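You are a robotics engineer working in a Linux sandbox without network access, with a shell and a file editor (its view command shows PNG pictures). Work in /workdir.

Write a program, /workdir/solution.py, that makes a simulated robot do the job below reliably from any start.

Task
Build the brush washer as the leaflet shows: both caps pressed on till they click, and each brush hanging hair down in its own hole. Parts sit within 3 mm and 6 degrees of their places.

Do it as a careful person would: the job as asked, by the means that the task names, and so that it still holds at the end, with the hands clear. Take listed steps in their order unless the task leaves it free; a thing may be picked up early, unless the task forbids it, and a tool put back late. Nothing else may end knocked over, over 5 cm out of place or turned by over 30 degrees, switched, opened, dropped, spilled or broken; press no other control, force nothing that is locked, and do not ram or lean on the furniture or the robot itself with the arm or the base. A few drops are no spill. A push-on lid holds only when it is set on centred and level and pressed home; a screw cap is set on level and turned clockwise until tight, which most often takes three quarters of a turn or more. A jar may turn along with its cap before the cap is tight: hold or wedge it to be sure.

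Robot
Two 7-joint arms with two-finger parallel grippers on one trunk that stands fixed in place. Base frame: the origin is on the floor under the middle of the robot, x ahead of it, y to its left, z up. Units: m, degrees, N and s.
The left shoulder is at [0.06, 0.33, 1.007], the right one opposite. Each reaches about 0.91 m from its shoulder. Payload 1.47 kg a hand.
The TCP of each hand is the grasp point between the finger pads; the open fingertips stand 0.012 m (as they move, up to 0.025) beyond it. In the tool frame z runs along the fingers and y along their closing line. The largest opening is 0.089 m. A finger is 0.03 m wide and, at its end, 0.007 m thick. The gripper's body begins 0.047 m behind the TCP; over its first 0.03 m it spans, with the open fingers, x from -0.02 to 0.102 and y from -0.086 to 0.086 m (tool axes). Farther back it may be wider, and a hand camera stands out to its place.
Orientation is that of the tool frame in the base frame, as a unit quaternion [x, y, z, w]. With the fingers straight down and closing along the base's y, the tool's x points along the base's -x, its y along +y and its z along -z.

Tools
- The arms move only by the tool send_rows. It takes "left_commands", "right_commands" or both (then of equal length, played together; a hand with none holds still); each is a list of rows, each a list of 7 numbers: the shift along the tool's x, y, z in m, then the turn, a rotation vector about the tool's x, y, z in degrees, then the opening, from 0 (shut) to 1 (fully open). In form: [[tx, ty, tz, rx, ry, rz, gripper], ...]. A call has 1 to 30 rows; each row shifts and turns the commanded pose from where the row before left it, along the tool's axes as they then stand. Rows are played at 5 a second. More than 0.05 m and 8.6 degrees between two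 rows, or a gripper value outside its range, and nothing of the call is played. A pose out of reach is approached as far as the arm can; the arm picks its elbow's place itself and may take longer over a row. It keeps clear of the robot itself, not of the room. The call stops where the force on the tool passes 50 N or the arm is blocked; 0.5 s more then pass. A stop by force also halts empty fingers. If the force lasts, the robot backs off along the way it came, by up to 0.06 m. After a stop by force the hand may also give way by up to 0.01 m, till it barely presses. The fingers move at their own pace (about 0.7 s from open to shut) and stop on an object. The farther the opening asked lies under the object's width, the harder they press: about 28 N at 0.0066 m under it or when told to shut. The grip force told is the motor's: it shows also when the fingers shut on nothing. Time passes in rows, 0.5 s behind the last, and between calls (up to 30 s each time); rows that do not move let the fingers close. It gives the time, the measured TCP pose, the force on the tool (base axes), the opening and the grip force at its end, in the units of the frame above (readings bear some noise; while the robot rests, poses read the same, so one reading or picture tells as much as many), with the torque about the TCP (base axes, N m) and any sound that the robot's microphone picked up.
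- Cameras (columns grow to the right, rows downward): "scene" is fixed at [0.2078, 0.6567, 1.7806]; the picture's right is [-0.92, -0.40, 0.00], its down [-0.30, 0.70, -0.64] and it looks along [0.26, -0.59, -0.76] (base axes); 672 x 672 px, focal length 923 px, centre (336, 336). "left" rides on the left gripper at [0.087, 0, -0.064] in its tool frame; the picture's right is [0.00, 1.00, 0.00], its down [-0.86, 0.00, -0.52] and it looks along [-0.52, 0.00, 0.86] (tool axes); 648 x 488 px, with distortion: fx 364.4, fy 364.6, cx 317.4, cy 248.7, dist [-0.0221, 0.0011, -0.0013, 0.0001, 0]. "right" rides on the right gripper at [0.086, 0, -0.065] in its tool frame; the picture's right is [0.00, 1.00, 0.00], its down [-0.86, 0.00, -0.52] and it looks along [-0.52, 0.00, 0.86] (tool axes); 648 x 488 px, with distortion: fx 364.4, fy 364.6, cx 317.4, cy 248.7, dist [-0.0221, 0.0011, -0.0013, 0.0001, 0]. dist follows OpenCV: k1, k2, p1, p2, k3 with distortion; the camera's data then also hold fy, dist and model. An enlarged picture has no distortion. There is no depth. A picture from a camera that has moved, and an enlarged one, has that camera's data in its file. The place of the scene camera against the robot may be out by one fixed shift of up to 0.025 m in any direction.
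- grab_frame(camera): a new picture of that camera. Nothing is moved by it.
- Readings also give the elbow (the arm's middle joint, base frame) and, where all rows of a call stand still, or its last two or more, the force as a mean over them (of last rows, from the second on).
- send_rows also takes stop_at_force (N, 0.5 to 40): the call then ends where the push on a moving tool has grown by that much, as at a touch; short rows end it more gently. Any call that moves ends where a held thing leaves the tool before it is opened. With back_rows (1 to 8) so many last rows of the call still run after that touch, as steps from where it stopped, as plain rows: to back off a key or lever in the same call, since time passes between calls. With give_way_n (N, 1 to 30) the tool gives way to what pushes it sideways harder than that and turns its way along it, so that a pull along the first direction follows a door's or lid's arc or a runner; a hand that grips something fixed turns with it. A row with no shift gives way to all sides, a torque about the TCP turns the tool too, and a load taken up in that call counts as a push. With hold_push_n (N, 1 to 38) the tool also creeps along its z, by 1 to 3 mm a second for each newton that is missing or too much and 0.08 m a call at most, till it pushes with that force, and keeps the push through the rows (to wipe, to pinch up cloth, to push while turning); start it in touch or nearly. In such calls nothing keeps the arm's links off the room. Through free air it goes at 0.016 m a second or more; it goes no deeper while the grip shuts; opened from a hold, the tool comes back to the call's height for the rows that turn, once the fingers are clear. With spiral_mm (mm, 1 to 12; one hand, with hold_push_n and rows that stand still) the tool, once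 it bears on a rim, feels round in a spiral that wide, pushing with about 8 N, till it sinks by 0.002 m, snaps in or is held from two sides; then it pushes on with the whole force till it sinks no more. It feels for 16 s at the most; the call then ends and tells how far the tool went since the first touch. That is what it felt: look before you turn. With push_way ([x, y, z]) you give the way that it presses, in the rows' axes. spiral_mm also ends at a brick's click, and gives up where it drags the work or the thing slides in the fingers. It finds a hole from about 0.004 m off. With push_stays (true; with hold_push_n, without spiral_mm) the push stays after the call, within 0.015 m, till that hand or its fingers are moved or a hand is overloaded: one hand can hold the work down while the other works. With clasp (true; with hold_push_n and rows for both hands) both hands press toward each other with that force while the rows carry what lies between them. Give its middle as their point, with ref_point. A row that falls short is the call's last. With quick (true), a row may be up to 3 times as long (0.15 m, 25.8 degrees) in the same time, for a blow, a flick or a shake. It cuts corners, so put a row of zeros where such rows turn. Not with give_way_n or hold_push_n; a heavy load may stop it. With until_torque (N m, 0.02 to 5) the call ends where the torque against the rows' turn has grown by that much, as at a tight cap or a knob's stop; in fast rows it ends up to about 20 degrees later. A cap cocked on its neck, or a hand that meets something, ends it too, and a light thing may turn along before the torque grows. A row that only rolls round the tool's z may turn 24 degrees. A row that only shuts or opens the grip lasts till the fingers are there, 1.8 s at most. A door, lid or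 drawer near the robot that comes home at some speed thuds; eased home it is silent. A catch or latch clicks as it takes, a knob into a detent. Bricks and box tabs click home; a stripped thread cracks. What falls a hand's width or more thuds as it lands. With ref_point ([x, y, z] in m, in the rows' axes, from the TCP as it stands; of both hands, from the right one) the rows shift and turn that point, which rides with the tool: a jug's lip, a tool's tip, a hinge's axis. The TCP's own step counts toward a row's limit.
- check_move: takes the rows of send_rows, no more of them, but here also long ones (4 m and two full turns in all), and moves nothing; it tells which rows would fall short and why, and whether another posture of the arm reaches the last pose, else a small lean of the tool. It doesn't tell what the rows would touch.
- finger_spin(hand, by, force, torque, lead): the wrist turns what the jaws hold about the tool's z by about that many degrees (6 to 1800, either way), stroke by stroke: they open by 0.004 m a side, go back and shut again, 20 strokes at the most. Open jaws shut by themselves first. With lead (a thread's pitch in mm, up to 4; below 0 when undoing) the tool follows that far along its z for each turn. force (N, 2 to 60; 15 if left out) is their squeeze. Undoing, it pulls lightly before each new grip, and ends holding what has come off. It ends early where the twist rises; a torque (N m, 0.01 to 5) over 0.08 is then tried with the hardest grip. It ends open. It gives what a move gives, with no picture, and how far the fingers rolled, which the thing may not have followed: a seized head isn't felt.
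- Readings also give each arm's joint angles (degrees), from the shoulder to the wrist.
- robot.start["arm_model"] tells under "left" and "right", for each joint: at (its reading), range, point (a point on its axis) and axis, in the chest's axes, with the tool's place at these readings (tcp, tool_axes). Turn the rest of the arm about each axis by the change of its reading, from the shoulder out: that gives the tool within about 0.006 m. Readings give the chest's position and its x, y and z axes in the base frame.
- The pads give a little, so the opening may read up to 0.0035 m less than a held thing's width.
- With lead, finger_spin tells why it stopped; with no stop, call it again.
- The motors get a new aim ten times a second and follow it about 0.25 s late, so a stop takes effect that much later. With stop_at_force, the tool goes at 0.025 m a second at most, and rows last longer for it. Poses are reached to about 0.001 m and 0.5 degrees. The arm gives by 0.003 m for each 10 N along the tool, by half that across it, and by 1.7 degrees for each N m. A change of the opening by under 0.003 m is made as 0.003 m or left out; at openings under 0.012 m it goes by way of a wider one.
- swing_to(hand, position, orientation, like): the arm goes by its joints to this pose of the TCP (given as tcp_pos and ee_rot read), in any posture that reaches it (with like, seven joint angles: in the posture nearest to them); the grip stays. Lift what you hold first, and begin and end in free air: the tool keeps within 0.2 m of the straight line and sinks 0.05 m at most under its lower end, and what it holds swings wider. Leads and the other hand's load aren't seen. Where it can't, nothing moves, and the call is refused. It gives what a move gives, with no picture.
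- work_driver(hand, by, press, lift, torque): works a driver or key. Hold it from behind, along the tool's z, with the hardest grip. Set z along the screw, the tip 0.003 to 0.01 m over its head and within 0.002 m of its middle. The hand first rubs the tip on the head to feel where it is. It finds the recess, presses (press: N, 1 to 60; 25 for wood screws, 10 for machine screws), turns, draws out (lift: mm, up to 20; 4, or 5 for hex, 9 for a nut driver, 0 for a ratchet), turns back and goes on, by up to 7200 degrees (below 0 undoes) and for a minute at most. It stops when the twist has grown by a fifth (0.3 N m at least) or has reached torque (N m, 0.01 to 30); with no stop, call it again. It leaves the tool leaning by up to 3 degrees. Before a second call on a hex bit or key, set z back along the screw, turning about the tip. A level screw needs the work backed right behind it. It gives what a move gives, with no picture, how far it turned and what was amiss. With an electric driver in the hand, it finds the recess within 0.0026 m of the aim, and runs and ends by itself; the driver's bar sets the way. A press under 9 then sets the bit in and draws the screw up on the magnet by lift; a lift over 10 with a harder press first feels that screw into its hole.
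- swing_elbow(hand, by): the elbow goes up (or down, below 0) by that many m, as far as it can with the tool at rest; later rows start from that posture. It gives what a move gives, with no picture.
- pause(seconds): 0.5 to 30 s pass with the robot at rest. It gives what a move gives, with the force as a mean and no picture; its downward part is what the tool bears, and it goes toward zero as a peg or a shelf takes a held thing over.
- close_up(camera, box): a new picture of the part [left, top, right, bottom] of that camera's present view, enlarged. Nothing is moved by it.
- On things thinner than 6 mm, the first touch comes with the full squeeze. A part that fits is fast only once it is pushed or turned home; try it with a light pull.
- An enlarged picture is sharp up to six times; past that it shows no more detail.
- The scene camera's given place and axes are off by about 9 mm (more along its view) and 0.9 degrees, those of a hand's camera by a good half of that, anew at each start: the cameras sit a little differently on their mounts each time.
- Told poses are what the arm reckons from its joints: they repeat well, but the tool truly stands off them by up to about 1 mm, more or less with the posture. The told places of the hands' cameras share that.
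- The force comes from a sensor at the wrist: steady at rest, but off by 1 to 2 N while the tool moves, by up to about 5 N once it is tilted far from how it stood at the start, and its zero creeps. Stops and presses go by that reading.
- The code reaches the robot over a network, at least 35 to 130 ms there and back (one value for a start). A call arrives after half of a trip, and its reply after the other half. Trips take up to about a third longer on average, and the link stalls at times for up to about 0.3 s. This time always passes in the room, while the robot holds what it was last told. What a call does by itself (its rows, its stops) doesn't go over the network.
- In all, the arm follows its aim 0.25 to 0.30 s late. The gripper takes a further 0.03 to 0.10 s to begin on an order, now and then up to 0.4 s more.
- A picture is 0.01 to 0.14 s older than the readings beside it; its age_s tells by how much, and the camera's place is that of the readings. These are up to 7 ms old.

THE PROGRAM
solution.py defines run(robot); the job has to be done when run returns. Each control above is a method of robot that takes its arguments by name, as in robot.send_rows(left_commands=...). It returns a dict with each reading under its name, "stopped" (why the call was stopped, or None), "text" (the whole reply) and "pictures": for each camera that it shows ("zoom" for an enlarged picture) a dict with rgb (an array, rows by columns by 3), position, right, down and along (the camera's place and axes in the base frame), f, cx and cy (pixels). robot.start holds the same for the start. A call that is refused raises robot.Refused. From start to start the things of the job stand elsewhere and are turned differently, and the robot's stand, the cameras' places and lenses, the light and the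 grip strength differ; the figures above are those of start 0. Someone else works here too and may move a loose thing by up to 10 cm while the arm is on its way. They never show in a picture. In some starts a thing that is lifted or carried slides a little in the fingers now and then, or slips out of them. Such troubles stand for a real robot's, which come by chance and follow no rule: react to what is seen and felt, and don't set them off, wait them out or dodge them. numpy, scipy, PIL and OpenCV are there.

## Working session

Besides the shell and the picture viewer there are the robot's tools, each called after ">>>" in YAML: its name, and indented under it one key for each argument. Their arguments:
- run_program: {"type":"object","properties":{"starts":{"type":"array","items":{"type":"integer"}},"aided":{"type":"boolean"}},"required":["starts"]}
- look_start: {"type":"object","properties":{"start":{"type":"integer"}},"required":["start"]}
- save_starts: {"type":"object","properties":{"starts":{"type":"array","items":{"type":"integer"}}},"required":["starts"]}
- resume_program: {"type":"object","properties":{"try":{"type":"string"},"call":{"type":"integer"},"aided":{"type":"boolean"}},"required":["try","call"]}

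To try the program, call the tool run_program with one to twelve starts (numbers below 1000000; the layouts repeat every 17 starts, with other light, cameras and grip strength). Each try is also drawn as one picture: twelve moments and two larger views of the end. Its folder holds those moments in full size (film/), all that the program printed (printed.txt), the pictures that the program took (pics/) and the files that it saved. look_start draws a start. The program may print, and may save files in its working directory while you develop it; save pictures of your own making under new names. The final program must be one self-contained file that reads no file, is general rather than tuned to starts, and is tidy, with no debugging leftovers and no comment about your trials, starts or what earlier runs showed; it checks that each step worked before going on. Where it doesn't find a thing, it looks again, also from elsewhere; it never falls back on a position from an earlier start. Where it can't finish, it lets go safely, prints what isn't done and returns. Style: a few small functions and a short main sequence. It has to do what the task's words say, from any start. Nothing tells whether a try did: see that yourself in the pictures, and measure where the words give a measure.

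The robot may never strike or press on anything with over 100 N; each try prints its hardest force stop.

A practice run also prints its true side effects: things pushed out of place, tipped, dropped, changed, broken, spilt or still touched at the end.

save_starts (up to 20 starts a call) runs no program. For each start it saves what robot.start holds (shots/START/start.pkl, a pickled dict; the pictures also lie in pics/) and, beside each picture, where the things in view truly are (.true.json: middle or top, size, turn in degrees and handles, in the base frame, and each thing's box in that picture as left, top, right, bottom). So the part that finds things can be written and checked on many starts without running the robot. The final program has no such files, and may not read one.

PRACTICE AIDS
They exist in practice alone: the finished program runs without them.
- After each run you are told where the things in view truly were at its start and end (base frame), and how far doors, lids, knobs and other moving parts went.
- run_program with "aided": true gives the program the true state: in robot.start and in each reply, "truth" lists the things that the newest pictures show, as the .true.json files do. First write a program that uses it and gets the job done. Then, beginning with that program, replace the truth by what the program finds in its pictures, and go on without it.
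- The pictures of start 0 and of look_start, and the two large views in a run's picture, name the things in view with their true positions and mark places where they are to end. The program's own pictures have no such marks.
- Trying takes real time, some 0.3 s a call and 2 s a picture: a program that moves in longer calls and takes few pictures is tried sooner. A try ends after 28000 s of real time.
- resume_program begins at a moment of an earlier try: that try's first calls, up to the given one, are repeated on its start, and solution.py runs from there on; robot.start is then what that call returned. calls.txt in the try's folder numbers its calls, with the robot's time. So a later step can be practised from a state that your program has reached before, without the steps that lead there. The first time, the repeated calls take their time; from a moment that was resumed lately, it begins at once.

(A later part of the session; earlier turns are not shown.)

View /workdir/out/m0.png

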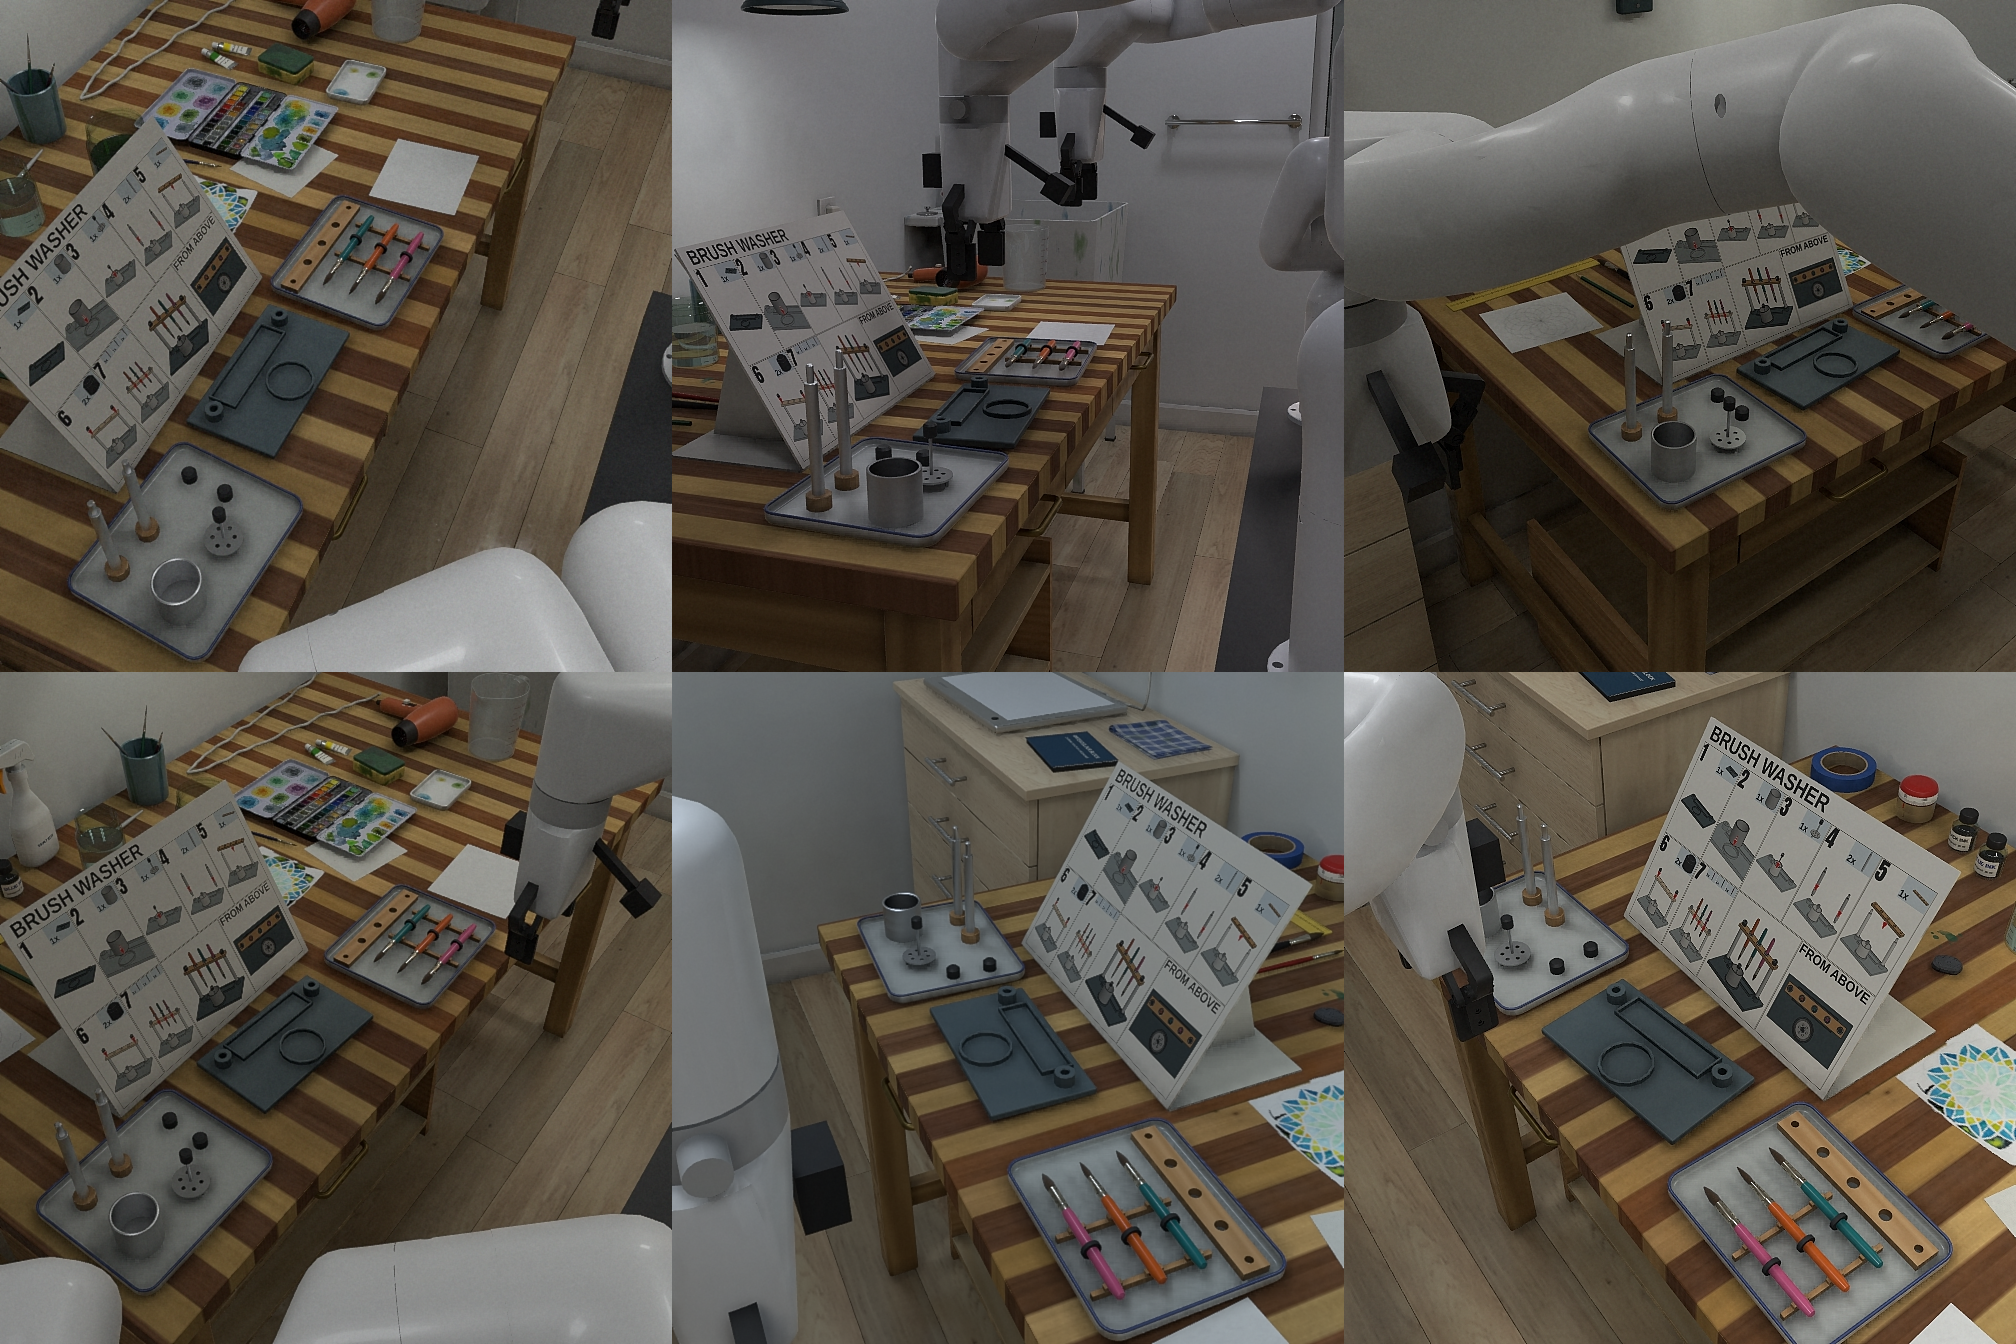

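View /workdir/out/m1.png

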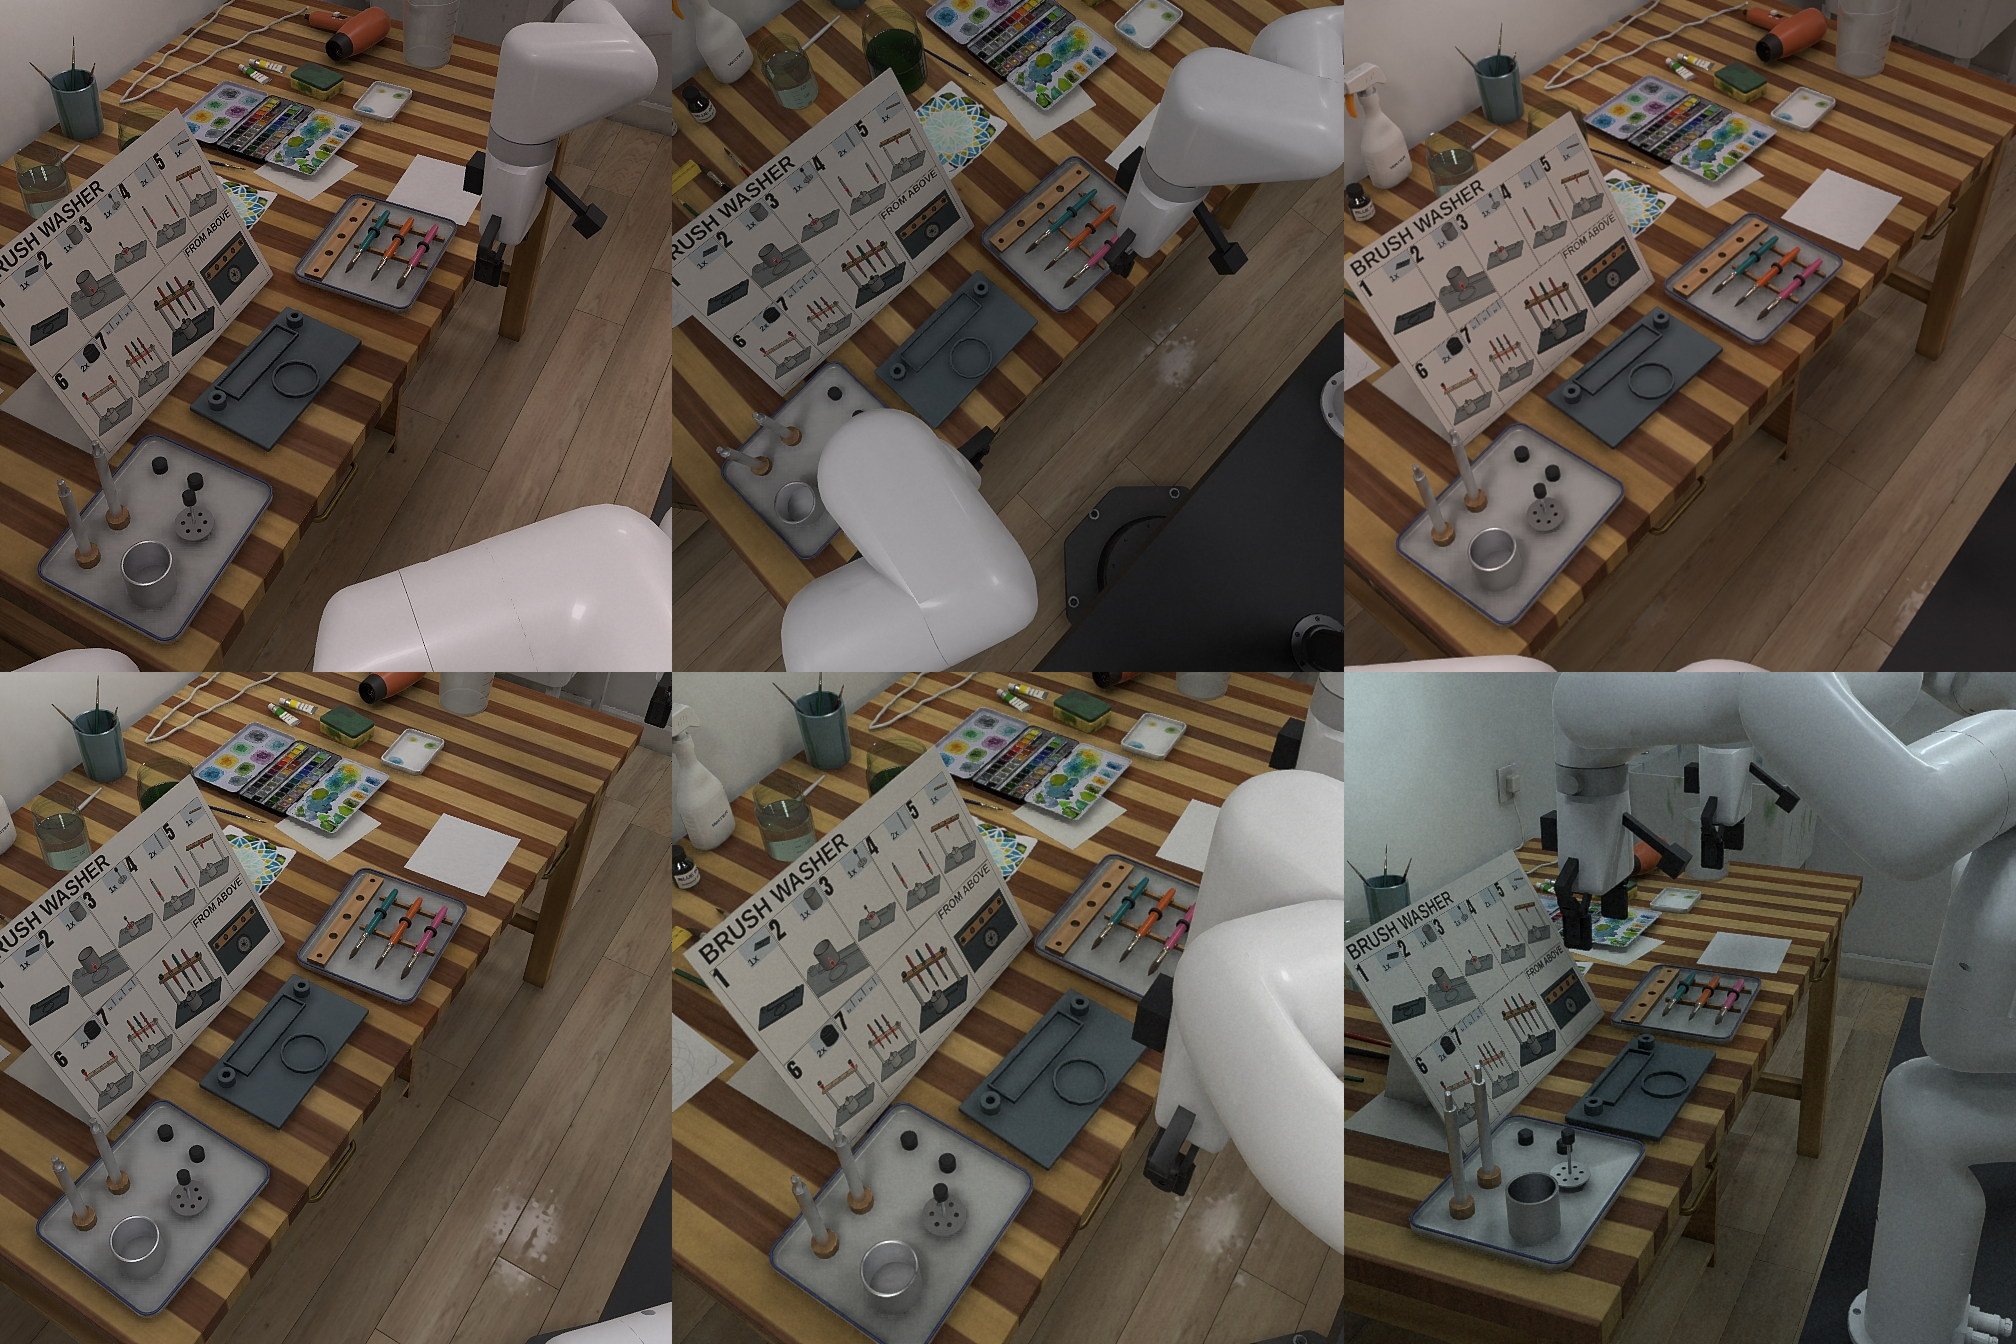

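View /workdir/out/m2.png

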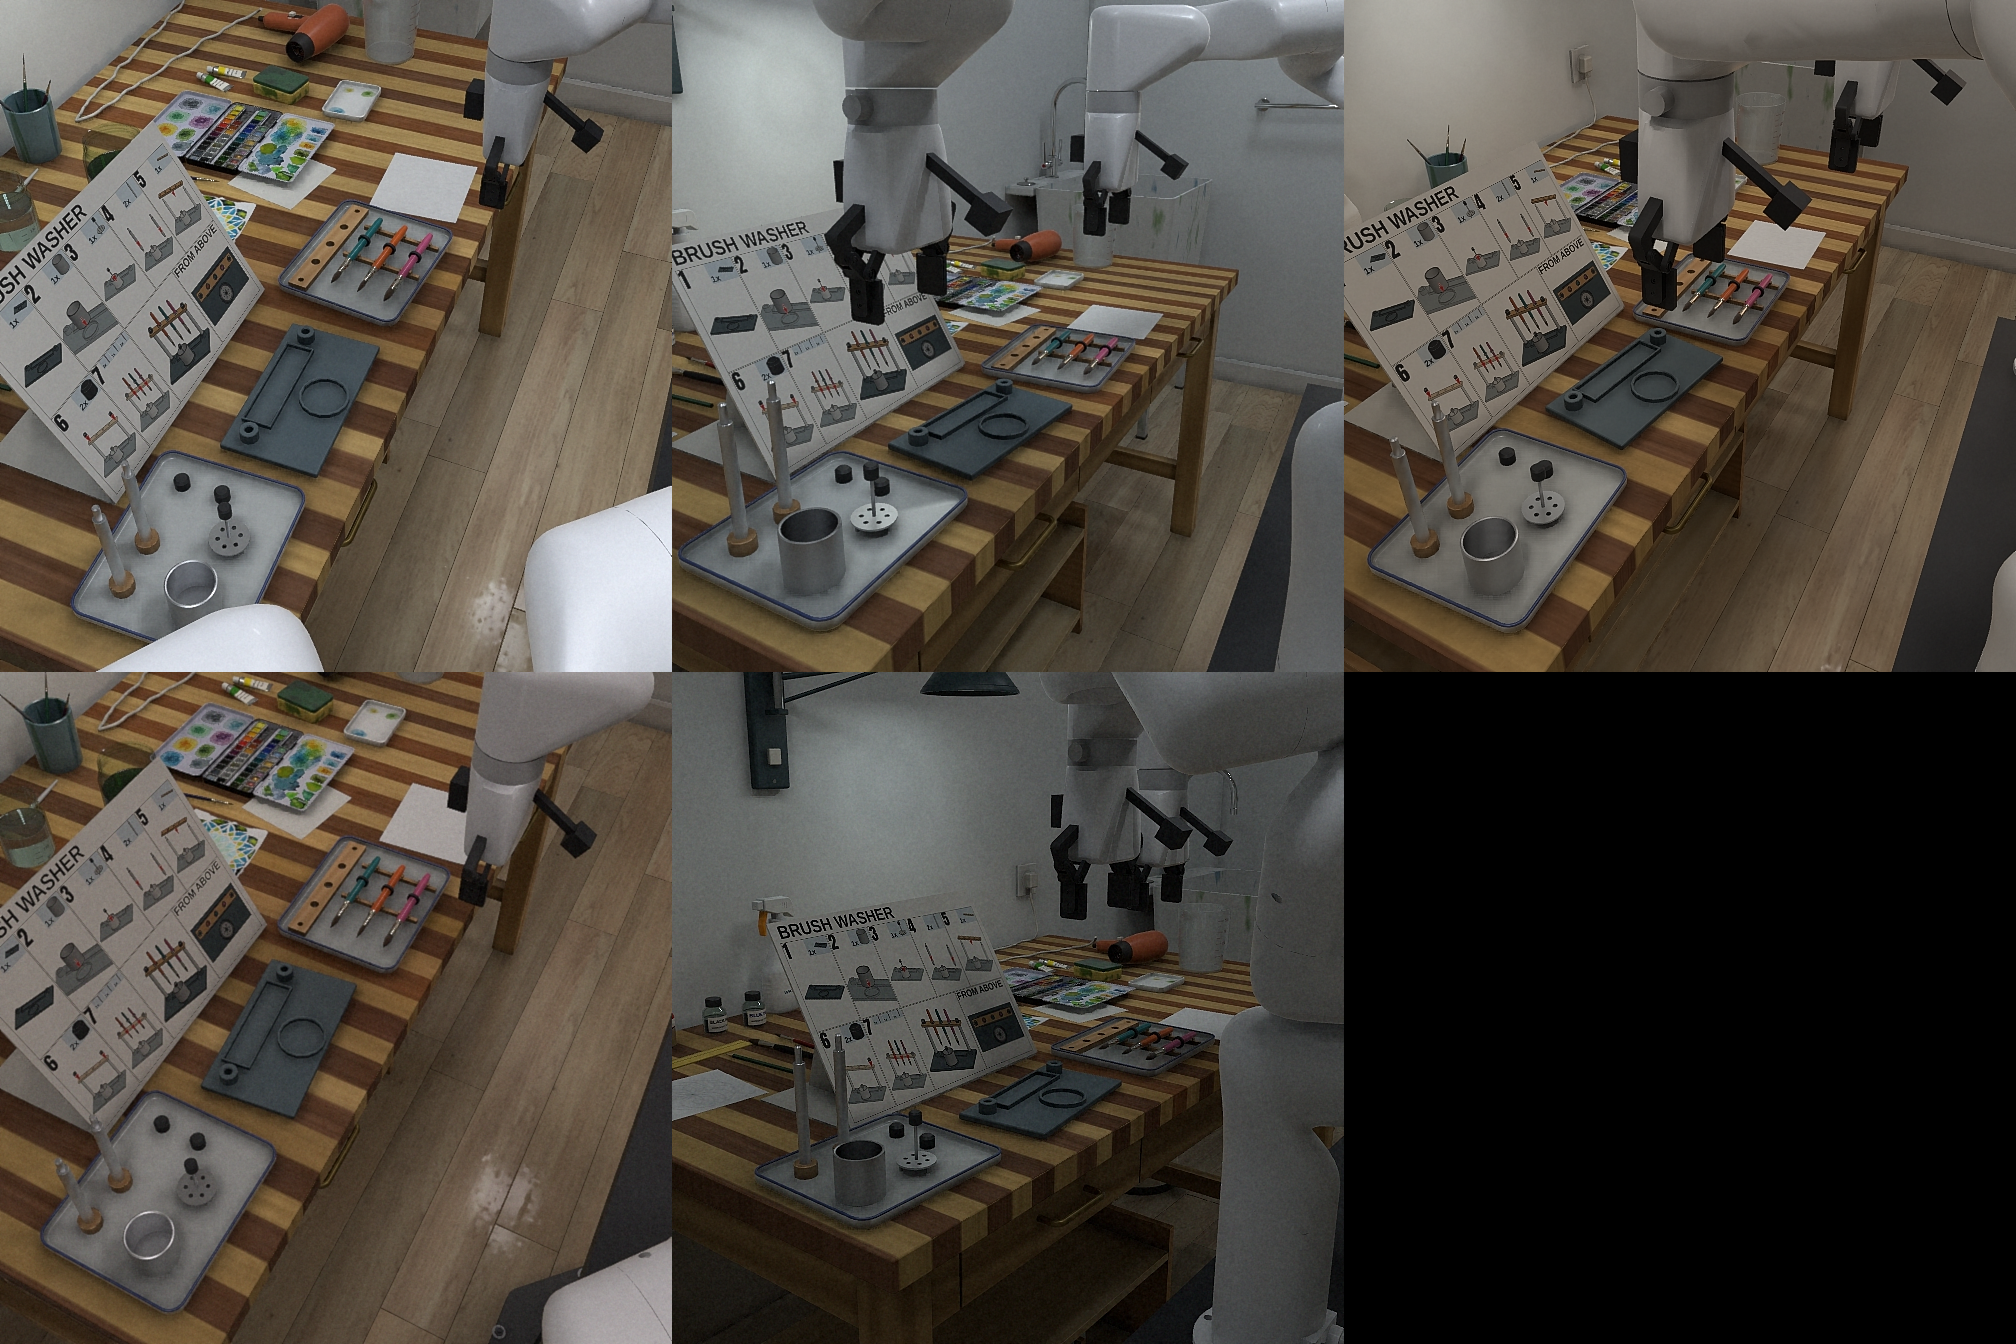

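```bash
cd /workdir; python3 -c "
import json,pickle
for i in range(17):
    th={}
    for c in ['scene','left','right']:
        for t in json.load(open(f'shots/{i}/pics/000_{c}.true.json'))['things']:
            if 'yaw' in t: th[(t['name'],tuple(t['centre']))]=t
    d=pickle.load(open(f'shots/{i}/start.pkl','rb'))
    print(i,'L',d['left_tcp_pos'],d['left_ee_rot'],'R',d['right_tcp_pos'],d['right_ee_rot'],'chest',d['chest position'],'scene',d['pictures']['scene']['position'], d['pictures']['left']['f'])
    print('   ',' '.join(f\"{k[0].split()[-1] if 'brush' not in k[0][2:] else k[0].split()[0]}({k[1][0]:.3f},{k[1][1]:.3f},{k[1][2]:.3f},{t['yaw']:.0f})\" for k,t in sorted(th.items())))
"
```

```text
0 L [0.4531, 0.6644, 1.0398] [0.0, 1.0, 0.0, 0.0] R [0.3401, -0.6163, 1.0933] [0.001, 1.0, 0.0, 0.0] chest [-0.0, -0.0, 1.0069] scene [0.2078 0.6567 1.7806] 364.4
    rail(0.667,-0.322,0.769,-93) orange(0.577,-0.319,0.778,-3) pink(0.533,-0.316,0.778,-3) cap(0.591,0.144,0.772,-95) cap(0.645,0.139,0.772,-95) sieve(0.561,0.202,0.801,-95) pot(0.569,0.291,0.792,-95) teal(0.621,-0.321,0.778,-3) base(0.623,-0.052,0.774,-91) post(0.654,0.229,0.845,-95) post(0.659,0.288,0.845,-95)
1 L [0.4587, 0.0584, 1.0162] [0.001, 1.0, 0.0, 0.0] R [0.4327, -0.3132, 1.0567] [0.0, 1.0, 0.0, 0.0] chest [0.0001, 0.0, 1.007] scene [0.1151 0.993  1.1694] 364.4
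    rail(0.610,-0.423,0.769,-86) tray(0.544,-0.428,0.768,-86) orange(0.520,-0.431,0.778,4) pink(0.476,-0.434,0.778,4) cap(0.537,0.045,0.772,-92) cap(0.592,0.043,0.772,-92) sieve(0.504,0.101,0.801,-92) pot(0.508,0.191,0.792,-92) teal(0.564,-0.428,0.778,4) base(0.524,-0.148,0.774,-86) leaflet(0.765,-0.105,0.893,-90) tray(0.540,0.125,0.770,-92) post(0.596,0.133,0.845,-92) post(0.598,0.193,0.845,-92)
2 L [0.4684, 0.6459, 1.0257] [-0.001, 1.0, 0.0, 0.0] R [0.3847, -0.2577, 1.0924] [0.001, 1.0, -0.001, 0.0] chest [-0.0001, 0.0, 1.0069] scene [-0.0433  0.7623  1.434 ] 364.4
    rail(0.726,-0.360,0.769,-90) tray(0.660,-0.360,0.768,-90) orange(0.635,-0.362,0.778,0) pink(0.591,-0.362,0.778,0) cap(0.641,0.115,0.772,-92) cap(0.696,0.113,0.772,-92) sieve(0.607,0.171,0.801,-92) pot(0.610,0.260,0.792,-92) teal(0.679,-0.362,0.778,0) base(0.676,-0.081,0.774,-86) post(0.699,0.203,0.845,-92) post(0.701,0.263,0.845,-92)
3 L [0.3787, 0.5727, 1.0647] [0.0, 1.0, 0.0, 0.0] R [0.3603, -0.1533, 1.0984] [0.0, 1.0, 0.0, 0.0] chest [-0.0001, 0.0002, 1.0071] scene [0.1248 0.5633 1.6837] 364.4
    rail(0.708,-0.377,0.769,-89) orange(0.617,-0.380,0.778,1) pink(0.573,-0.381,0.778,1) cap(0.653,0.123,0.772,-90) cap(0.708,0.123,0.772,-90) sieve(0.619,0.178,0.801,-90) pot(0.619,0.268,0.792,-90) teal(0.661,-0.380,0.778,1) base(0.674,-0.089,0.774,-94) post(0.709,0.213,0.845,-90) post(0.710,0.273,0.845,-90)
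4 L [0.3804, 0.57, 1.0864] [0.002, 1.0, 0.0, -0.001] R [0.3225, -0.6326, 1.0677] [0.0, 1.0, 0.0, 0.0] chest [0.0, 0.0, 1.0071] scene [ 0.3436 -0.9499  1.4532] 364.4
    rail(0.769,-0.399,0.769,-90) orange(0.678,-0.401,0.778,0) pink(0.634,-0.401,0.778,0) cap(0.693,0.111,0.772,-93) cap(0.748,0.108,0.772,-93) sieve(0.661,0.168,0.801,-93) pot(0.666,0.258,0.792,-93) teal(0.722,-0.401,0.778,0) base(0.695,-0.083,0.774,-92) post(0.753,0.198,0.845,-93) post(0.757,0.258,0.845,-93)
5 L [0.3979, 0.5457, 1.1074] [0.001, 1.0, 0.0, 0.0] R [0.3935, -0.2432, 1.1038] [0.0, 1.0, 0.001, 0.001] chest [-0.0001, 0.0, 1.0071] scene [ 0.2529 -0.7423  1.5481] 364.4
    rail(0.711,-0.422,0.769,-91) orange(0.621,-0.423,0.778,-1) pink(0.577,-0.422,0.778,-1) cap(0.634,0.062,0.772,-87) cap(0.688,0.064,0.772,-87) sieve(0.596,0.115,0.801,-87) pot(0.592,0.205,0.792,-87) teal(0.665,-0.423,0.778,-1) base(0.640,-0.137,0.774,-83) post(0.682,0.214,0.845,-87) post(0.685,0.154,0.845,-87)
6 L [0.4461, 0.6723, 1.0486] [0.001, 1.0, 0.0, 0.0] R [0.4386, -0.1477, 1.0209] [0.0, 1.0, 0.0, 0.0] chest [-0.0001, 0.0001, 1.0069] scene [0.2134 0.6787 1.711 ] 364.4
    rail(0.764,-0.344,0.769,-87) tray(0.698,-0.347,0.768,-87) orange(0.674,-0.351,0.778,3) pink(0.630,-0.353,0.778,3) cap(0.696,0.179,0.772,-89) cap(0.751,0.180,0.772,-89) sieve(0.660,0.233,0.801,-89) pot(0.658,0.323,0.792,-89) teal(0.718,-0.348,0.778,3) base(0.700,-0.035,0.774,-94) post(0.748,0.330,0.845,-89) post(0.749,0.270,0.845,-89)
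7 L [0.3908, 0.2478, 1.1089] [0.002, 1.0, -0.001, 0.001] R [0.4393, -0.1467, 1.057] [0.001, 1.0, 0.001, 0.001] chest [0.0001, 0.0001, 1.007] scene [0.3103 0.2382 1.7605] 364.4
    rail(0.662,-0.220,0.769,-91) tray(0.596,-0.219,0.768,-91) orange(0.572,-0.220,0.778,-1) pink(0.528,-0.219,0.778,-1) cap(0.608,0.241,0.772,-87) cap(0.663,0.244,0.772,-87) sieve(0.570,0.295,0.801,-87) pot(0.566,0.385,0.792,-87) teal(0.616,-0.221,0.778,-1) base(0.583,0.056,0.774,-88) tray(0.604,0.321,0.770,-87) post(0.656,0.394,0.845,-87) post(0.659,0.334,0.845,-87)
8 L [0.497, 0.6042, 1.0194] [0.0, 1.0, -0.001, 0.0] R [0.2965, -0.653, 1.0638] [0.0, 1.0, 0.001, 0.0] chest [-0.0001, 0.0002, 1.0069] scene [0.064  0.4817 1.7943] 364.4
    rail(0.715,-0.423,0.769,-91) orange(0.624,-0.423,0.778,-2) pink(0.580,-0.422,0.778,-2) cap(0.638,0.055,0.772,-86) cap(0.693,0.059,0.772,-86) sieve(0.599,0.108,0.801,-86) pot(0.593,0.198,0.792,-86) teal(0.668,-0.424,0.778,-2) base(0.665,-0.148,0.774,-92) post(0.683,0.209,0.845,-86) post(0.687,0.149,0.845,-86)
9 L [0.3399, 0.6165, 1.111] [0.0, 1.0, 0.0, 0.0] R [0.4539, -0.6637, 1.0532] [0.0, 1.0, 0.0, 0.0] chest [-0.0, -0.0001, 1.007] scene [0.2334 0.6085 1.7957] 364.4
    rail(0.761,-0.258,0.769,-85) orange(0.671,-0.269,0.778,5) pink(0.627,-0.273,0.778,5) cap(0.696,0.213,0.772,-92) cap(0.751,0.211,0.772,-92) sieve(0.663,0.269,0.801,-92) pot(0.667,0.359,0.792,-92) teal(0.715,-0.265,0.778,5) base(0.697,0.005,0.774,-89) post(0.755,0.301,0.845,-92) post(0.757,0.361,0.845,-92)
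10 L [0.3587, 0.1568, 1.0981] [0.0, 1.0, 0.0, 0.0] R [0.4045, -0.2247, 1.0674] [0.0, 1.0, -0.001, 0.0] chest [0.0, -0.0, 1.007] scene [0.3074 0.4872 1.5913] 364.4
    rail(0.676,-0.310,0.769,-90) tray(0.610,-0.310,0.768,-90) orange(0.585,-0.312,0.778,0) pink(0.541,-0.312,0.778,0) cap(0.610,0.150,0.772,-90) cap(0.665,0.150,0.772,-90) sieve(0.575,0.205,0.801,-90) pot(0.575,0.295,0.792,-90) teal(0.629,-0.312,0.778,0) base(0.566,-0.031,0.774,-95) tray(0.610,0.230,0.770,-90) post(0.665,0.240,0.845,-90) post(0.665,0.300,0.845,-90)
11 L [0.4625, 0.1839, 1.0727] [0.0, 1.0, 0.0, 0.0] R [0.4288, -0.1748, 1.0594] [0.0, 1.0, 0.0, 0.001] chest [-0.0, -0.0, 1.0071] scene [0.0599 1.0608 1.4285] 364.4
    rail(0.569,-0.249,0.769,-87) tray(0.503,-0.252,0.768,-87) orange(0.478,-0.256,0.778,3) pink(0.434,-0.258,0.778,3) cap(0.510,0.200,0.772,-90) cap(0.565,0.200,0.772,-90) sieve(0.475,0.255,0.801,-90) pot(0.475,0.345,0.792,-90) teal(0.522,-0.254,0.778,3) base(0.473,0.020,0.774,-90) leaflet(0.715,0.045,0.893,-90) tray(0.510,0.280,0.770,-90) post(0.565,0.290,0.845,-90) post(0.565,0.350,0.845,-90)
12 L [0.4007, 0.5402, 1.1016] [0.0, 1.0, 0.0, -0.001] R [0.4423, -0.3689, 1.0242] [0.0, 1.0, 0.0, 0.0] chest [-0.0, 0.0, 1.0067] scene [0.253  0.5985 1.7047] 364.4
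    rail(0.714,-0.442,0.769,-95) tray(0.648,-0.436,0.768,-95) orange(0.623,-0.436,0.778,-5) pink(0.580,-0.432,0.778,-5) cap(0.651,0.047,0.772,-87) cap(0.706,0.049,0.772,-87) sieve(0.614,0.100,0.801,-87) pot(0.610,0.190,0.792,-87) teal(0.667,-0.440,0.778,-5) base(0.626,-0.142,0.774,-89) post(0.700,0.199,0.845,-87) post(0.703,0.139,0.845,-87)
13 L [0.4703, 0.211, 1.0232] [0.0, 1.0, 0.0, 0.0] R [0.448, -0.2539, 1.017] [0.0, 1.0, 0.0, 0.0] chest [0.0001, 0.0, 1.0068] scene [0.0912 0.7103 1.1897] 364.4
    rail(0.607,-0.316,0.769,-86) tray(0.541,-0.320,0.768,-86) orange(0.517,-0.324,0.778,4) pink(0.473,-0.326,0.778,4) cap(0.550,0.162,0.772,-90) cap(0.605,0.161,0.772,-90) sieve(0.515,0.217,0.801,-90) pot(0.516,0.307,0.792,-90) teal(0.561,-0.321,0.778,4) base(0.526,-0.035,0.774,-96) leaflet(0.765,-0.005,0.893,-90) tray(0.551,0.242,0.770,-90) post(0.606,0.251,0.845,-90) post(0.607,0.311,0.845,-90)
14 L [0.4248, 0.1838, 1.0793] [0.0, 1.0, 0.001, 0.0] R [0.3651, -0.1417, 1.1018] [0.0, 1.0, 0.0, 0.0] chest [0.0, 0.0001, 1.0069] scene [0.1732 0.6835 1.3775] 364.4
    rail(0.666,-0.261,0.769,-88) tray(0.600,-0.263,0.768,-88) orange(0.575,-0.266,0.778,2) pink(0.531,-0.268,0.778,2) cap(0.603,0.212,0.772,-87) cap(0.658,0.215,0.772,-87) sieve(0.565,0.264,0.801,-87) pot(0.560,0.354,0.792,-87) teal(0.619,-0.265,0.778,2) base(0.592,0.006,0.774,-98) tray(0.598,0.291,0.770,-87) post(0.650,0.364,0.845,-87) post(0.653,0.305,0.845,-87)
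15 L [0.3414, 0.6152, 1.0552] [0.0, 1.0, 0.0, 0.0] R [0.4389, -0.1479, 1.0398] [0.001, 1.0, 0.0, 0.001] chest [0.0003, -0.0, 1.0072] scene [0.2583 0.6058 1.731 ] 364.4
    rail(0.720,-0.278,0.769,-90) tray(0.654,-0.278,0.768,-90) orange(0.629,-0.280,0.778,0) pink(0.585,-0.281,0.778,0) cap(0.656,0.206,0.772,-90) cap(0.711,0.205,0.772,-90) sieve(0.621,0.261,0.801,-90) pot(0.622,0.351,0.792,-90) teal(0.673,-0.280,0.778,0) base(0.645,0.007,0.774,-84) post(0.712,0.295,0.845,-90) post(0.712,0.355,0.845,-90)
16 L [0.3637, 0.144, 1.0853] [0.001, 1.0, -0.004, -0.003] R [0.4427, -0.1338, 1.0502] [0.001, 1.0, 0.0, -0.001] chest [-0.0002, -0.0, 1.007] scene [-0.1912  1.0201  1.2351] 364.4
    rail(0.624,-0.294,0.769,-89) tray(0.558,-0.295,0.768,-89) orange(0.534,-0.297,0.778,1) pink(0.490,-0.298,0.778,1) cap(0.555,0.230,0.772,-91) cap(0.610,0.229,0.772,-91) sieve(0.521,0.286,0.801,-91) pot(0.523,0.376,0.792,-91) teal(0.578,-0.296,0.778,1) base(0.531,0.008,0.774,-84) leaflet(0.765,0.045,0.893,-90) tray(0.557,0.310,0.770,-91) post(0.612,0.319,0.845,-91) post(0.614,0.379,0.845,-91)
```

>>> look_start:
  start: 5

```text
clock: 0.0
left_tcp_pos: [0.3979, 0.5457, 1.1074]
left_ee_rot: [0.001, 1.0, 0.0, 0.0]
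left_force: [0.0, 0.0, 0.0]
left_wrist_torque: [0.0, 0.0, 0.0]
left_grip_width: 0.0887
left_finger_force: 0.1
left_joint angles: [-36.7, -14.6, 3.5, 109.1, 0.9, 85.5, 146.5]
left_elbow: [0.043, 0.3141, 1.3039]
right_tcp_pos: [0.3935, -0.2432, 1.1038]
right_ee_rot: [0.0, 1.0, 0.001, 0.001]
right_force: [0.0, 0.0, 0.0]
right_wrist_torque: [0.0, 0.0, 0.0]
right_grip_width: 0.0887
right_finger_force: 0.1
right_joint angles: [76.7, -39.1, -41.5, 117.5, -24.7, 93.4, -139.4]
right_elbow: [0.0579, -0.4878, 1.2589]
chest position: [-0.0001, 0.0, 1.0071]
chest axes: [[1.0, -0.0002, 0.0], [0.0002, 1.0, 0.0], [0.0, 0.0, 1.0]]
pictures: runs/002_start5/pics/000_scene.png, runs/002_start5/pics/000_right.png, runs/002_start5/pics/000_left.png
```

```bash
cd /workdir; cat > solution.py <<'EOF'
import numpy as np, pickle, time
from scipy.spatial.transform import Rotation as Rot
DOWN=np.diag([-1.,1,-1])
class B:
    def __init__(s,robot):
        s.r=robot; s.last=robot.start; s.grip={'left':1.,'right':1.}; s.n=0
    def pose(s,h):
        return np.array(s.last[h+'_tcp_pos']),Rot.from_quat(s.last[h+'_ee_rot']).as_matrix()
    def move(s,h,p,R=None,**kw):
        p0,R0=s.pose(h)
        R=R0 if R is None else R
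        rv=Rot.from_matrix(R0.T@R).as_rotvec(degrees=True)
        n=int(max(1,np.ceil(np.linalg.norm(p-p0)/0.04),np.ceil(np.linalg.norm(rv)/8)))
        rows=[];Rc=R0
        for i in range(n):
            rows.append([*(Rc.T@(p-p0)/n),*(rv/n),s.grip[h]]); Rc=Rc@Rot.from_rotvec(rv/n,degrees=True).as_matrix()
        rows=[[float(v) for v in r] for r in rows]
        s.last=s.r.send_rows(**{h+'_commands':rows},**kw)
        print('move',h,np.round(p,4),'->',s.last[h+'_tcp_pos'],s.last[h+'_ee_rot'],s.last[h+'_joint angles'],s.last['stopped'],list(s.last.get('pictures',{})))
        return s.last
def run(robot):
    b=B(robot)
    T={}
    print(robot.start['truth'])
    r=robot.close_up(camera='scene',box=[270,30,630,430]); print(r['text'], r.keys())
    base=np.array([0.640,-0.137,0.774])
    Ry=lambda a:Rot.from_euler('y',a,degrees=True).as_matrix()
    r=b.move('right',np.array([0.66,-0.11,1.07]),Ry(-25)@DOWN); print(r['text']); print(r.keys())
    r=robot.grab_frame(camera='right'); print(r['text']); print(r.keys()); print(r.get('truth'))
    for box in ([0,60,324,304],[324,60,648,304],[162,60,486,304],[162,200,486,444]):
        r=robot.close_up(camera='right',box=box); print({k:(v if k!='rgb' else v.shape) for k,v in r['pictures']['zoom'].items()})
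    b.move('right',np.array([0.62,-0.137,0.95]),DOWN)
    r=robot.grab_frame(camera='right')
    r=robot.close_up(camera='right',box=[100,0,548,340])
    b.move('right',np.array([0.62,-0.42,0.95]),DOWN)
    r=robot.grab_frame(camera='right')
    r=robot.close_up(camera='right',box=[100,0,548,340])
    b.move('left',np.array([0.60,0.14,1.02]),DOWN)
    r=robot.grab_frame(camera='left')
    r=robot.close_up(camera='left',box=[100,0,548,340])
    print(r.get('truth'))
EOF
```

```text
(no output)
```

>>> run_program:
  starts: [5]
  aided: true

```text
start 5: the program ran to its end; ended at 12 s after 16 calls; force stops 0; side effects: none; picture: runs/003_start5/film.png
truly, at the start (base frame, m): washer base middle [0.64, -0.137, 0.774], turned -83.0 degrees; rinsing pot middle [0.592, 0.205, 0.792], turned -87.0 degrees; pot sieve middle [0.596, 0.115, 0.801], turned -87.0 degrees; washer post middle [0.682, 0.214, 0.845], turned -87.0 degrees; washer post middle [0.685, 0.154, 0.845], turned -87.0 degrees; brush rail middle [0.711, -0.422, 0.769], turned -91.0 degrees; orange brush middle [0.621, -0.423, 0.778], turned -1.0 degrees; teal brush middle [0.665, -0.423, 0.778], turned -1.0 degrees; pink brush middle [0.577, -0.422, 0.778], turned -1.0 degrees; post cap middle [0.688, 0.064, 0.772], turned -87.0 degrees; post cap middle [0.634, 0.062, 0.772], turned -87.0 degrees
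truly, at the end (base frame, m): washer base middle [0.64, -0.137, 0.774], turned -83.0 degrees; rinsing pot middle [0.592, 0.205, 0.792], turned -87.0 degrees; pot sieve middle [0.596, 0.115, 0.801], turned -87.0 degrees; washer post middle [0.682, 0.214, 0.845], turned -87.0 degrees; washer post middle [0.685, 0.154, 0.845], turned -87.0 degrees; brush rail middle [0.711, -0.422, 0.769], turned -91.0 degrees; orange brush middle [0.621, -0.423, 0.778], turned -1.0 degrees; teal brush middle [0.665, -0.423, 0.778], turned -1.0 degrees; pink brush middle [0.577, -0.422, 0.778], turned -1.0 degrees; post cap middle [0.688, 0.064, 0.772], turned -87.0 degrees; post cap middle [0.634, 0.062, 0.772], turned -87.0 degrees; hanging part tray middle [0.646, -0.421, 0.768], turned -91.0 degrees; washer part tray middle [0.63, 0.142, 0.77], turned -87.0 degrees; blank sheet middle [0.63, -0.66, 0.76], its own corners [[0.549, -0.583, 0.761], [0.561, -0.748, 0.761], [0.71, -0.737, 0.761], [0.699, -0.573, 0.761]], 100% lying open; paper towel middle [0.87, -0.595, 0.76], its own corners [[0.817, -0.514, 0.761], [0.79, -0.651, 0.76], [0.923, -0.677, 0.76], [0.949, -0.539, 0.761]], 100% lying open; flower painting middle [0.943, -0.42, 0.761], its own corners [[0.864, -0.338, 0.762], [0.875, -0.507, 0.763], [1.02, -0.5, 0.762], [1.014, -0.335, 0.762]], 100% lying open
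truly, parts that move: brush drawer slides from 0 (shut) to 300 (open) mm: 0 at the start, 0 to 0 on the way, 0 at the end; mixing flap turns from 0 (shut) to 180 (open) degrees: 180 at the start, 180 to 180 on the way, 180 at the end
]}, {'name': 'pot sieve', 'centre': [0.596, 0.115, 0.801], 'size': [0.049, 0.048, 0.074], 'yaw': -87.0, 'tilt': 0, 'foot_top_z': [0.764, 0.838]}, {'name': 'washer post', 'centre': [0.682, 0.214, 0.845], 'size': [0.014, 0.014, 0.159], 'yaw': -87.0, 'tilt': 0, 'foot_top_z': [0.766, 0.925]}, {'name': 'washer post', 'centre': [0.685, 0.154, 0.845], 'size': [0.014, 0.014, 0.159], 'yaw': -87.0, 'tilt': 0, 'foot_top_z': [0.766, 0.925]}, {'name': 'brush rail', 'centre': [0.711, -0.422, 0.769], 'size': [0.216, 0.03, 0.01], 'yaw': -91.0, 'tilt': 0, 'foot_top_z': [0.764, 0.774]}, {'name': 'orange brush', 'centre': [0.621, -0.423, 0.778], 'size': [0.021, 0.02, 0.174], 'yaw': -1.0, 'tilt': 90, 'foot_top_z': [0.767, 0.789]}, {'name': 'teal brush', 'centre': [0.665, -0.423, 0.778], 'size': [0.021, 0.02, 0.174], 'yaw': -1.0, 'tilt': 90, 'foot_top_z': [0.767, 0.789]}, {'name': 'pink brush', 'centre': [0.577, -0.422, 0.778], 'size': [0.021, 0.02, 0.174], 'yaw': -1.0, 'tilt': 90, 'foot_top_z': [0.767, 0.789]}, {'name': 'post cap', 'centre': [0.688, 0.064, 0.772], 'size': [0.02, 0.02, 0.016], 'yaw': -87.0, 'tilt': 0, 'foot_top_z': [0.764, 0.78]}, {'name': 'post cap', 'centre': [0.634, 0.062, 0.772], 'size': [0.02, 0.02, 0.016], 'yaw': -87.0, 'tilt': 0, 'foot_top_z': [0.764, 0.78]}, {'name': 'hanging part tray', 'centre': [0.646, -0.421, 0.768], 'size': [0.24, 0.2, 0.017], 'yaw': -91.0, 'tilt': 0, 'foot_top_z': [0.76, 0.777]}, {'name': 'washer part tray', 'centre': [0.63, 0.142, 0.77], 'size': [0.24, 0.2, 0.02], 'yaw': -87.0, 'tilt': 0, 'foot_top_z': [0.76, 0.78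]}, {'name': 'blank sheet', 'centre': [0.63, -0.66, 0.76], 'corners': [[0.71, -0.737, 0.761], [0.699, -0.573, 0.761], [0.549, -0.583, 0.761], [0.561, -0.748, 0.761]], 'top_z': 0.761, 'own_corners': [[0.549, -0.583, 0.761], [0.561, -0.748, 0.761], [0.71, -0.737, 0.761], [0.699, -0.573, 0.761]], 'lies_open': 1.0}, {'name': 'paper towel', 'centre': [0.87, -0.595, 0.76], 'corners': [[0.949, -0.539, 0.761], [0.817, -0.514, 0.761], [0.79, -0.651, 0.76], [0.923, -0.677, 0.76]], 'top_z': 0.761, 'own_corners': [[0.817, -0.514, 0.761], [0.79, -0.651, 0.76], [0.923, -0.677, 0.76], [0.949, -0.539, 0.761]], 'lies_open': 1.0}, {'name': 'flower painting', 'centre': [0.943, -0.42, 0.761], 'corners': [[1.02, -0.5, 0.762], [1.014, -0.335, 0.762], [0.864, -0.338, 0.762], [0.875, -0.507, 0.763]], 'top_z': 0.763, 'own_corners': [[0.864, -0.338, 0.762], [0.875, -0.507, 0.763], [1.02, -0.5, 0.762], [1.014, -0.335, 0.762]], 'lies_open': 1.0}]
```

```bash
cd /workdir; ls runs/003_start5 runs/003_start5/*/; cat runs/003_start5/calls.txt; grep -v "'name'" runs/003_start5/printed.txt | cut -c1-400
```

```text
runs/003_start5:
calls.txt
film
film.png
pics
printed.txt
solution.py

runs/003_start5/film/:
00_0s.png
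01_0s.png
02_0s.png
03_8s.png
04_8s.png
05_8s.png
06_8s.png
07_8s.png
08_8s.png
09_12s.png
10_12s.png
11_12s.png

runs/003_start5/pics/:
000_left.json
000_left.png
000_right.json
000_right.png
000_scene.json
000_scene.png
001_zoom.json
001_zoom.png
003_right.json
003_right.png
004_zoom.json
004_zoom.png
005_zoom.json
005_zoom.png
006_zoom.json
006_zoom.png
007_zoom.json
007_zoom.png
009_right.json
009_right.png
010_zoom.json
010_zoom.png
013_right.json
013_right.png
014_zoom.json
014_zoom.png
016_left.json
016_left.png
017_zoom.json
017_zoom.png
1 0.1 s close_up
2 2.5 s send_rows
3 2.6 s grab_frame
4 2.7 s close_up
5 2.8 s close_up
6 2.9 s close_up
7 3.0 s close_up
8 4.5 s send_rows
9 4.6 s grab_frame
10 4.7 s close_up
11 7.7 s send_rows
12 7.8 s grab_frame
13 7.9 s close_up
14 11.8 s send_rows
15 11.9 s grab_frame
16 12.1 s close_up
1.68 times; it has an f, cx and cy of its own dict_keys(['stopped', 'text', '1.68 times; it has an f, cx and cy of its own', 'truth', 'pictures'])
move right [ 0.66 -0.11  1.07] -> [0.6598, -0.1106, 1.0697] [0.001, 0.977, 0.001, 0.215] [73.4, 24.9, -62.6, 90.8, 18.1, 53.6, -169.6] None []
clock: 2.5
left_tcp_pos: [0.3979, 0.5459, 1.1075]
left_ee_rot: [0.001, 1.0, 0.0, 0.001]
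left_force: [0.0, -0.2, 0.1]
left_wrist_torque: [0.03, 0.0, 0.0]
left_grip_width: 0.0887
left_finger_force: 0.1
left_joint angles: [-36.7, -14.6, 3.5, 109.1, 0.9, 85.4, 146.6]
left_elbow: [0.043, 0.3141, 1.3039]
right_tcp_pos: [0.6598, -0.1106, 1.0697]
right_ee_rot: [0.001, 0.977, 0.001, 0.215]
right_force: [-0.1, -0.3, -0.8]
right_wrist_torque: [0.03, -0.06, 0.04]
right_grip_width: 0.0887
right_finger_force: 0.1
right_joint angles: [73.4, 24.9, -62.6, 90.8, 18.1, 53.6, -169.6]
right_elbow: [0.1461, -0.204, 1.263]
right joints allow a turn about the tool's z of: [360.0, -10.0]
chest position: [-0.0001, 0.0001, 1.0071]
chest axes: [[1.0, 0.0001, 0.0], [-0.0001, 1.0, -0.0001], [0.0, 0.0001, 1.0]]
dict_keys(['stopped', 'text', 'clock', 'left_tcp_pos', 'left_ee_rot', 'left_force', 'left_wrist_torque', 'left_grip_width', 'left_finger_force', 'left_joint angles', 'left_elbow', 'right_tcp_pos', 'right_ee_rot', 'right_force', 'right_wrist_torque', 'right_grip_width', 'right_finger_force', 'right_joint angles', 'right_elbow', "right joints allow a turn about the tool's z of", 'chest position', 'c
taken
dict_keys(['stopped', 'text', 'taken', 'truth', 'pictures'])
{'position': array([ 0.5563, -0.1098,  1.0896]), 'right': array([0.0024, 1.    , 0.0014]), 'down': array([ 0.557 , -0.0025,  0.8305]), 'along': array([ 0.8305, -0.0013, -0.557 ]), 'f': 713.6, 'cx': 635.0, 'cy': 376.4, 'age_s': 0.038, 'rgb': (488, 648, 3)}
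{'position': array([ 0.5563, -0.1098,  1.0895]), 'right': array([0.0024, 1.    , 0.0016]), 'down': array([ 0.5569, -0.0026,  0.8305]), 'along': array([ 0.8305, -0.0012, -0.557 ]), 'f': 712.3, 'cx': -12.9, 'cy': 376.2, 'age_s': 0.015, 'rgb': (488, 648, 3)}
{'position': array([ 0.5563, -0.1098,  1.0893]), 'right': array([0.0024, 1.    , 0.0016]), 'down': array([ 0.557 , -0.0026,  0.8305]), 'along': array([ 0.8305, -0.0011, -0.557 ]), 'f': 722.3, 'cx': 310.6, 'cy': 376.9, 'age_s': 0.025, 'rgb': (488, 648, 3)}
{'position': array([ 0.5563, -0.1098,  1.0893]), 'right': array([0.0023, 1.    , 0.0016]), 'down': array([ 0.557 , -0.0026,  0.8305]), 'along': array([ 0.8305, -0.0011, -0.557 ]), 'f': 720.0, 'cx': 310.7, 'cy': 96.5, 'age_s': 0.036, 'rgb': (488, 648, 3)}
move right [ 0.62  -0.137  0.95 ] -> [0.6201, -0.1371, 0.9501] [-0.001, 1.0, -0.002, 0.002] [54.0, 31.9, -46.1, 86.4, 23.4, 71.6, -175.3] None []
move right [ 0.62 -0.42  0.95] -> [0.6207, -0.4193, 0.9493] [-0.001, 1.0, 0.0, 0.0] [-48.3, 27.0, 48.4, 93.8, -21.3, 68.9, -175.3] None []
move left [0.6  0.14 1.02] -> [0.6002, 0.1407, 1.0205] [0.001, 1.0, 0.0, 0.001] [-109.7, -41.9, 102.1, 81.4, 40.9, 88.4, 174.9] None []
```

```bash
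cd /workdir; cat > dev/mont.py <<'EOF'
import sys
from PIL import Image, ImageDraw
def mont(files,out,cols=3,rot=False,scale=1.0,label=True):
    ims=[Image.open(f).convert('RGB') for f in files]
    if rot: ims=[i.rotate(180) for i in ims]
    if scale!=1: ims=[i.resize((int(i.width*scale),int(i.height*scale)),Image.LANCZOS) for i in ims]
    w=max(i.width for i in ims);h=max(i.height for i in ims)
    rows=(len(ims)+cols-1)//cols
    W=Image.new('RGB',(w*min(cols,len(ims)),h*rows))
    for k,(i,f) in enumerate(zip(ims,files)):
        if label: ImageDraw.Draw(i).text((3,3),'/'.join(f.split('/')[-3:]).replace('/pics',''),fill=(255,255,0))
        W.paste(i,(w*(k%cols),h*(k//cols)))
    W.save(out)
if __name__=='__main__':
    import argparse
    a=argparse.ArgumentParser();a.add_argument('files',nargs='+');a.add_argument('-o',default='out/m.png');a.add_argument('-c',type=int,default=3);a.add_argument('-r',action='store_true');a.add_argument('-s',type=float,default=1)
    a=a.parse_args();mont(a.files,a.o,a.c,a.r,a.s)
EOF
P=runs/003_start5/pics; python3 dev/mont.py $P/003_right.png $P/004_zoom.png $P/005_zoom.png $P/007_zoom.png -c 2 -r -o out/a.png;  python3 dev/mont.py $P/009_right.png $P/013_right.png $P/016_left.png $P/010_zoom.png $P/014_zoom.png $P/017_zoom.png -c 3 -r -o out/b.png
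```

```text
(no output)
```

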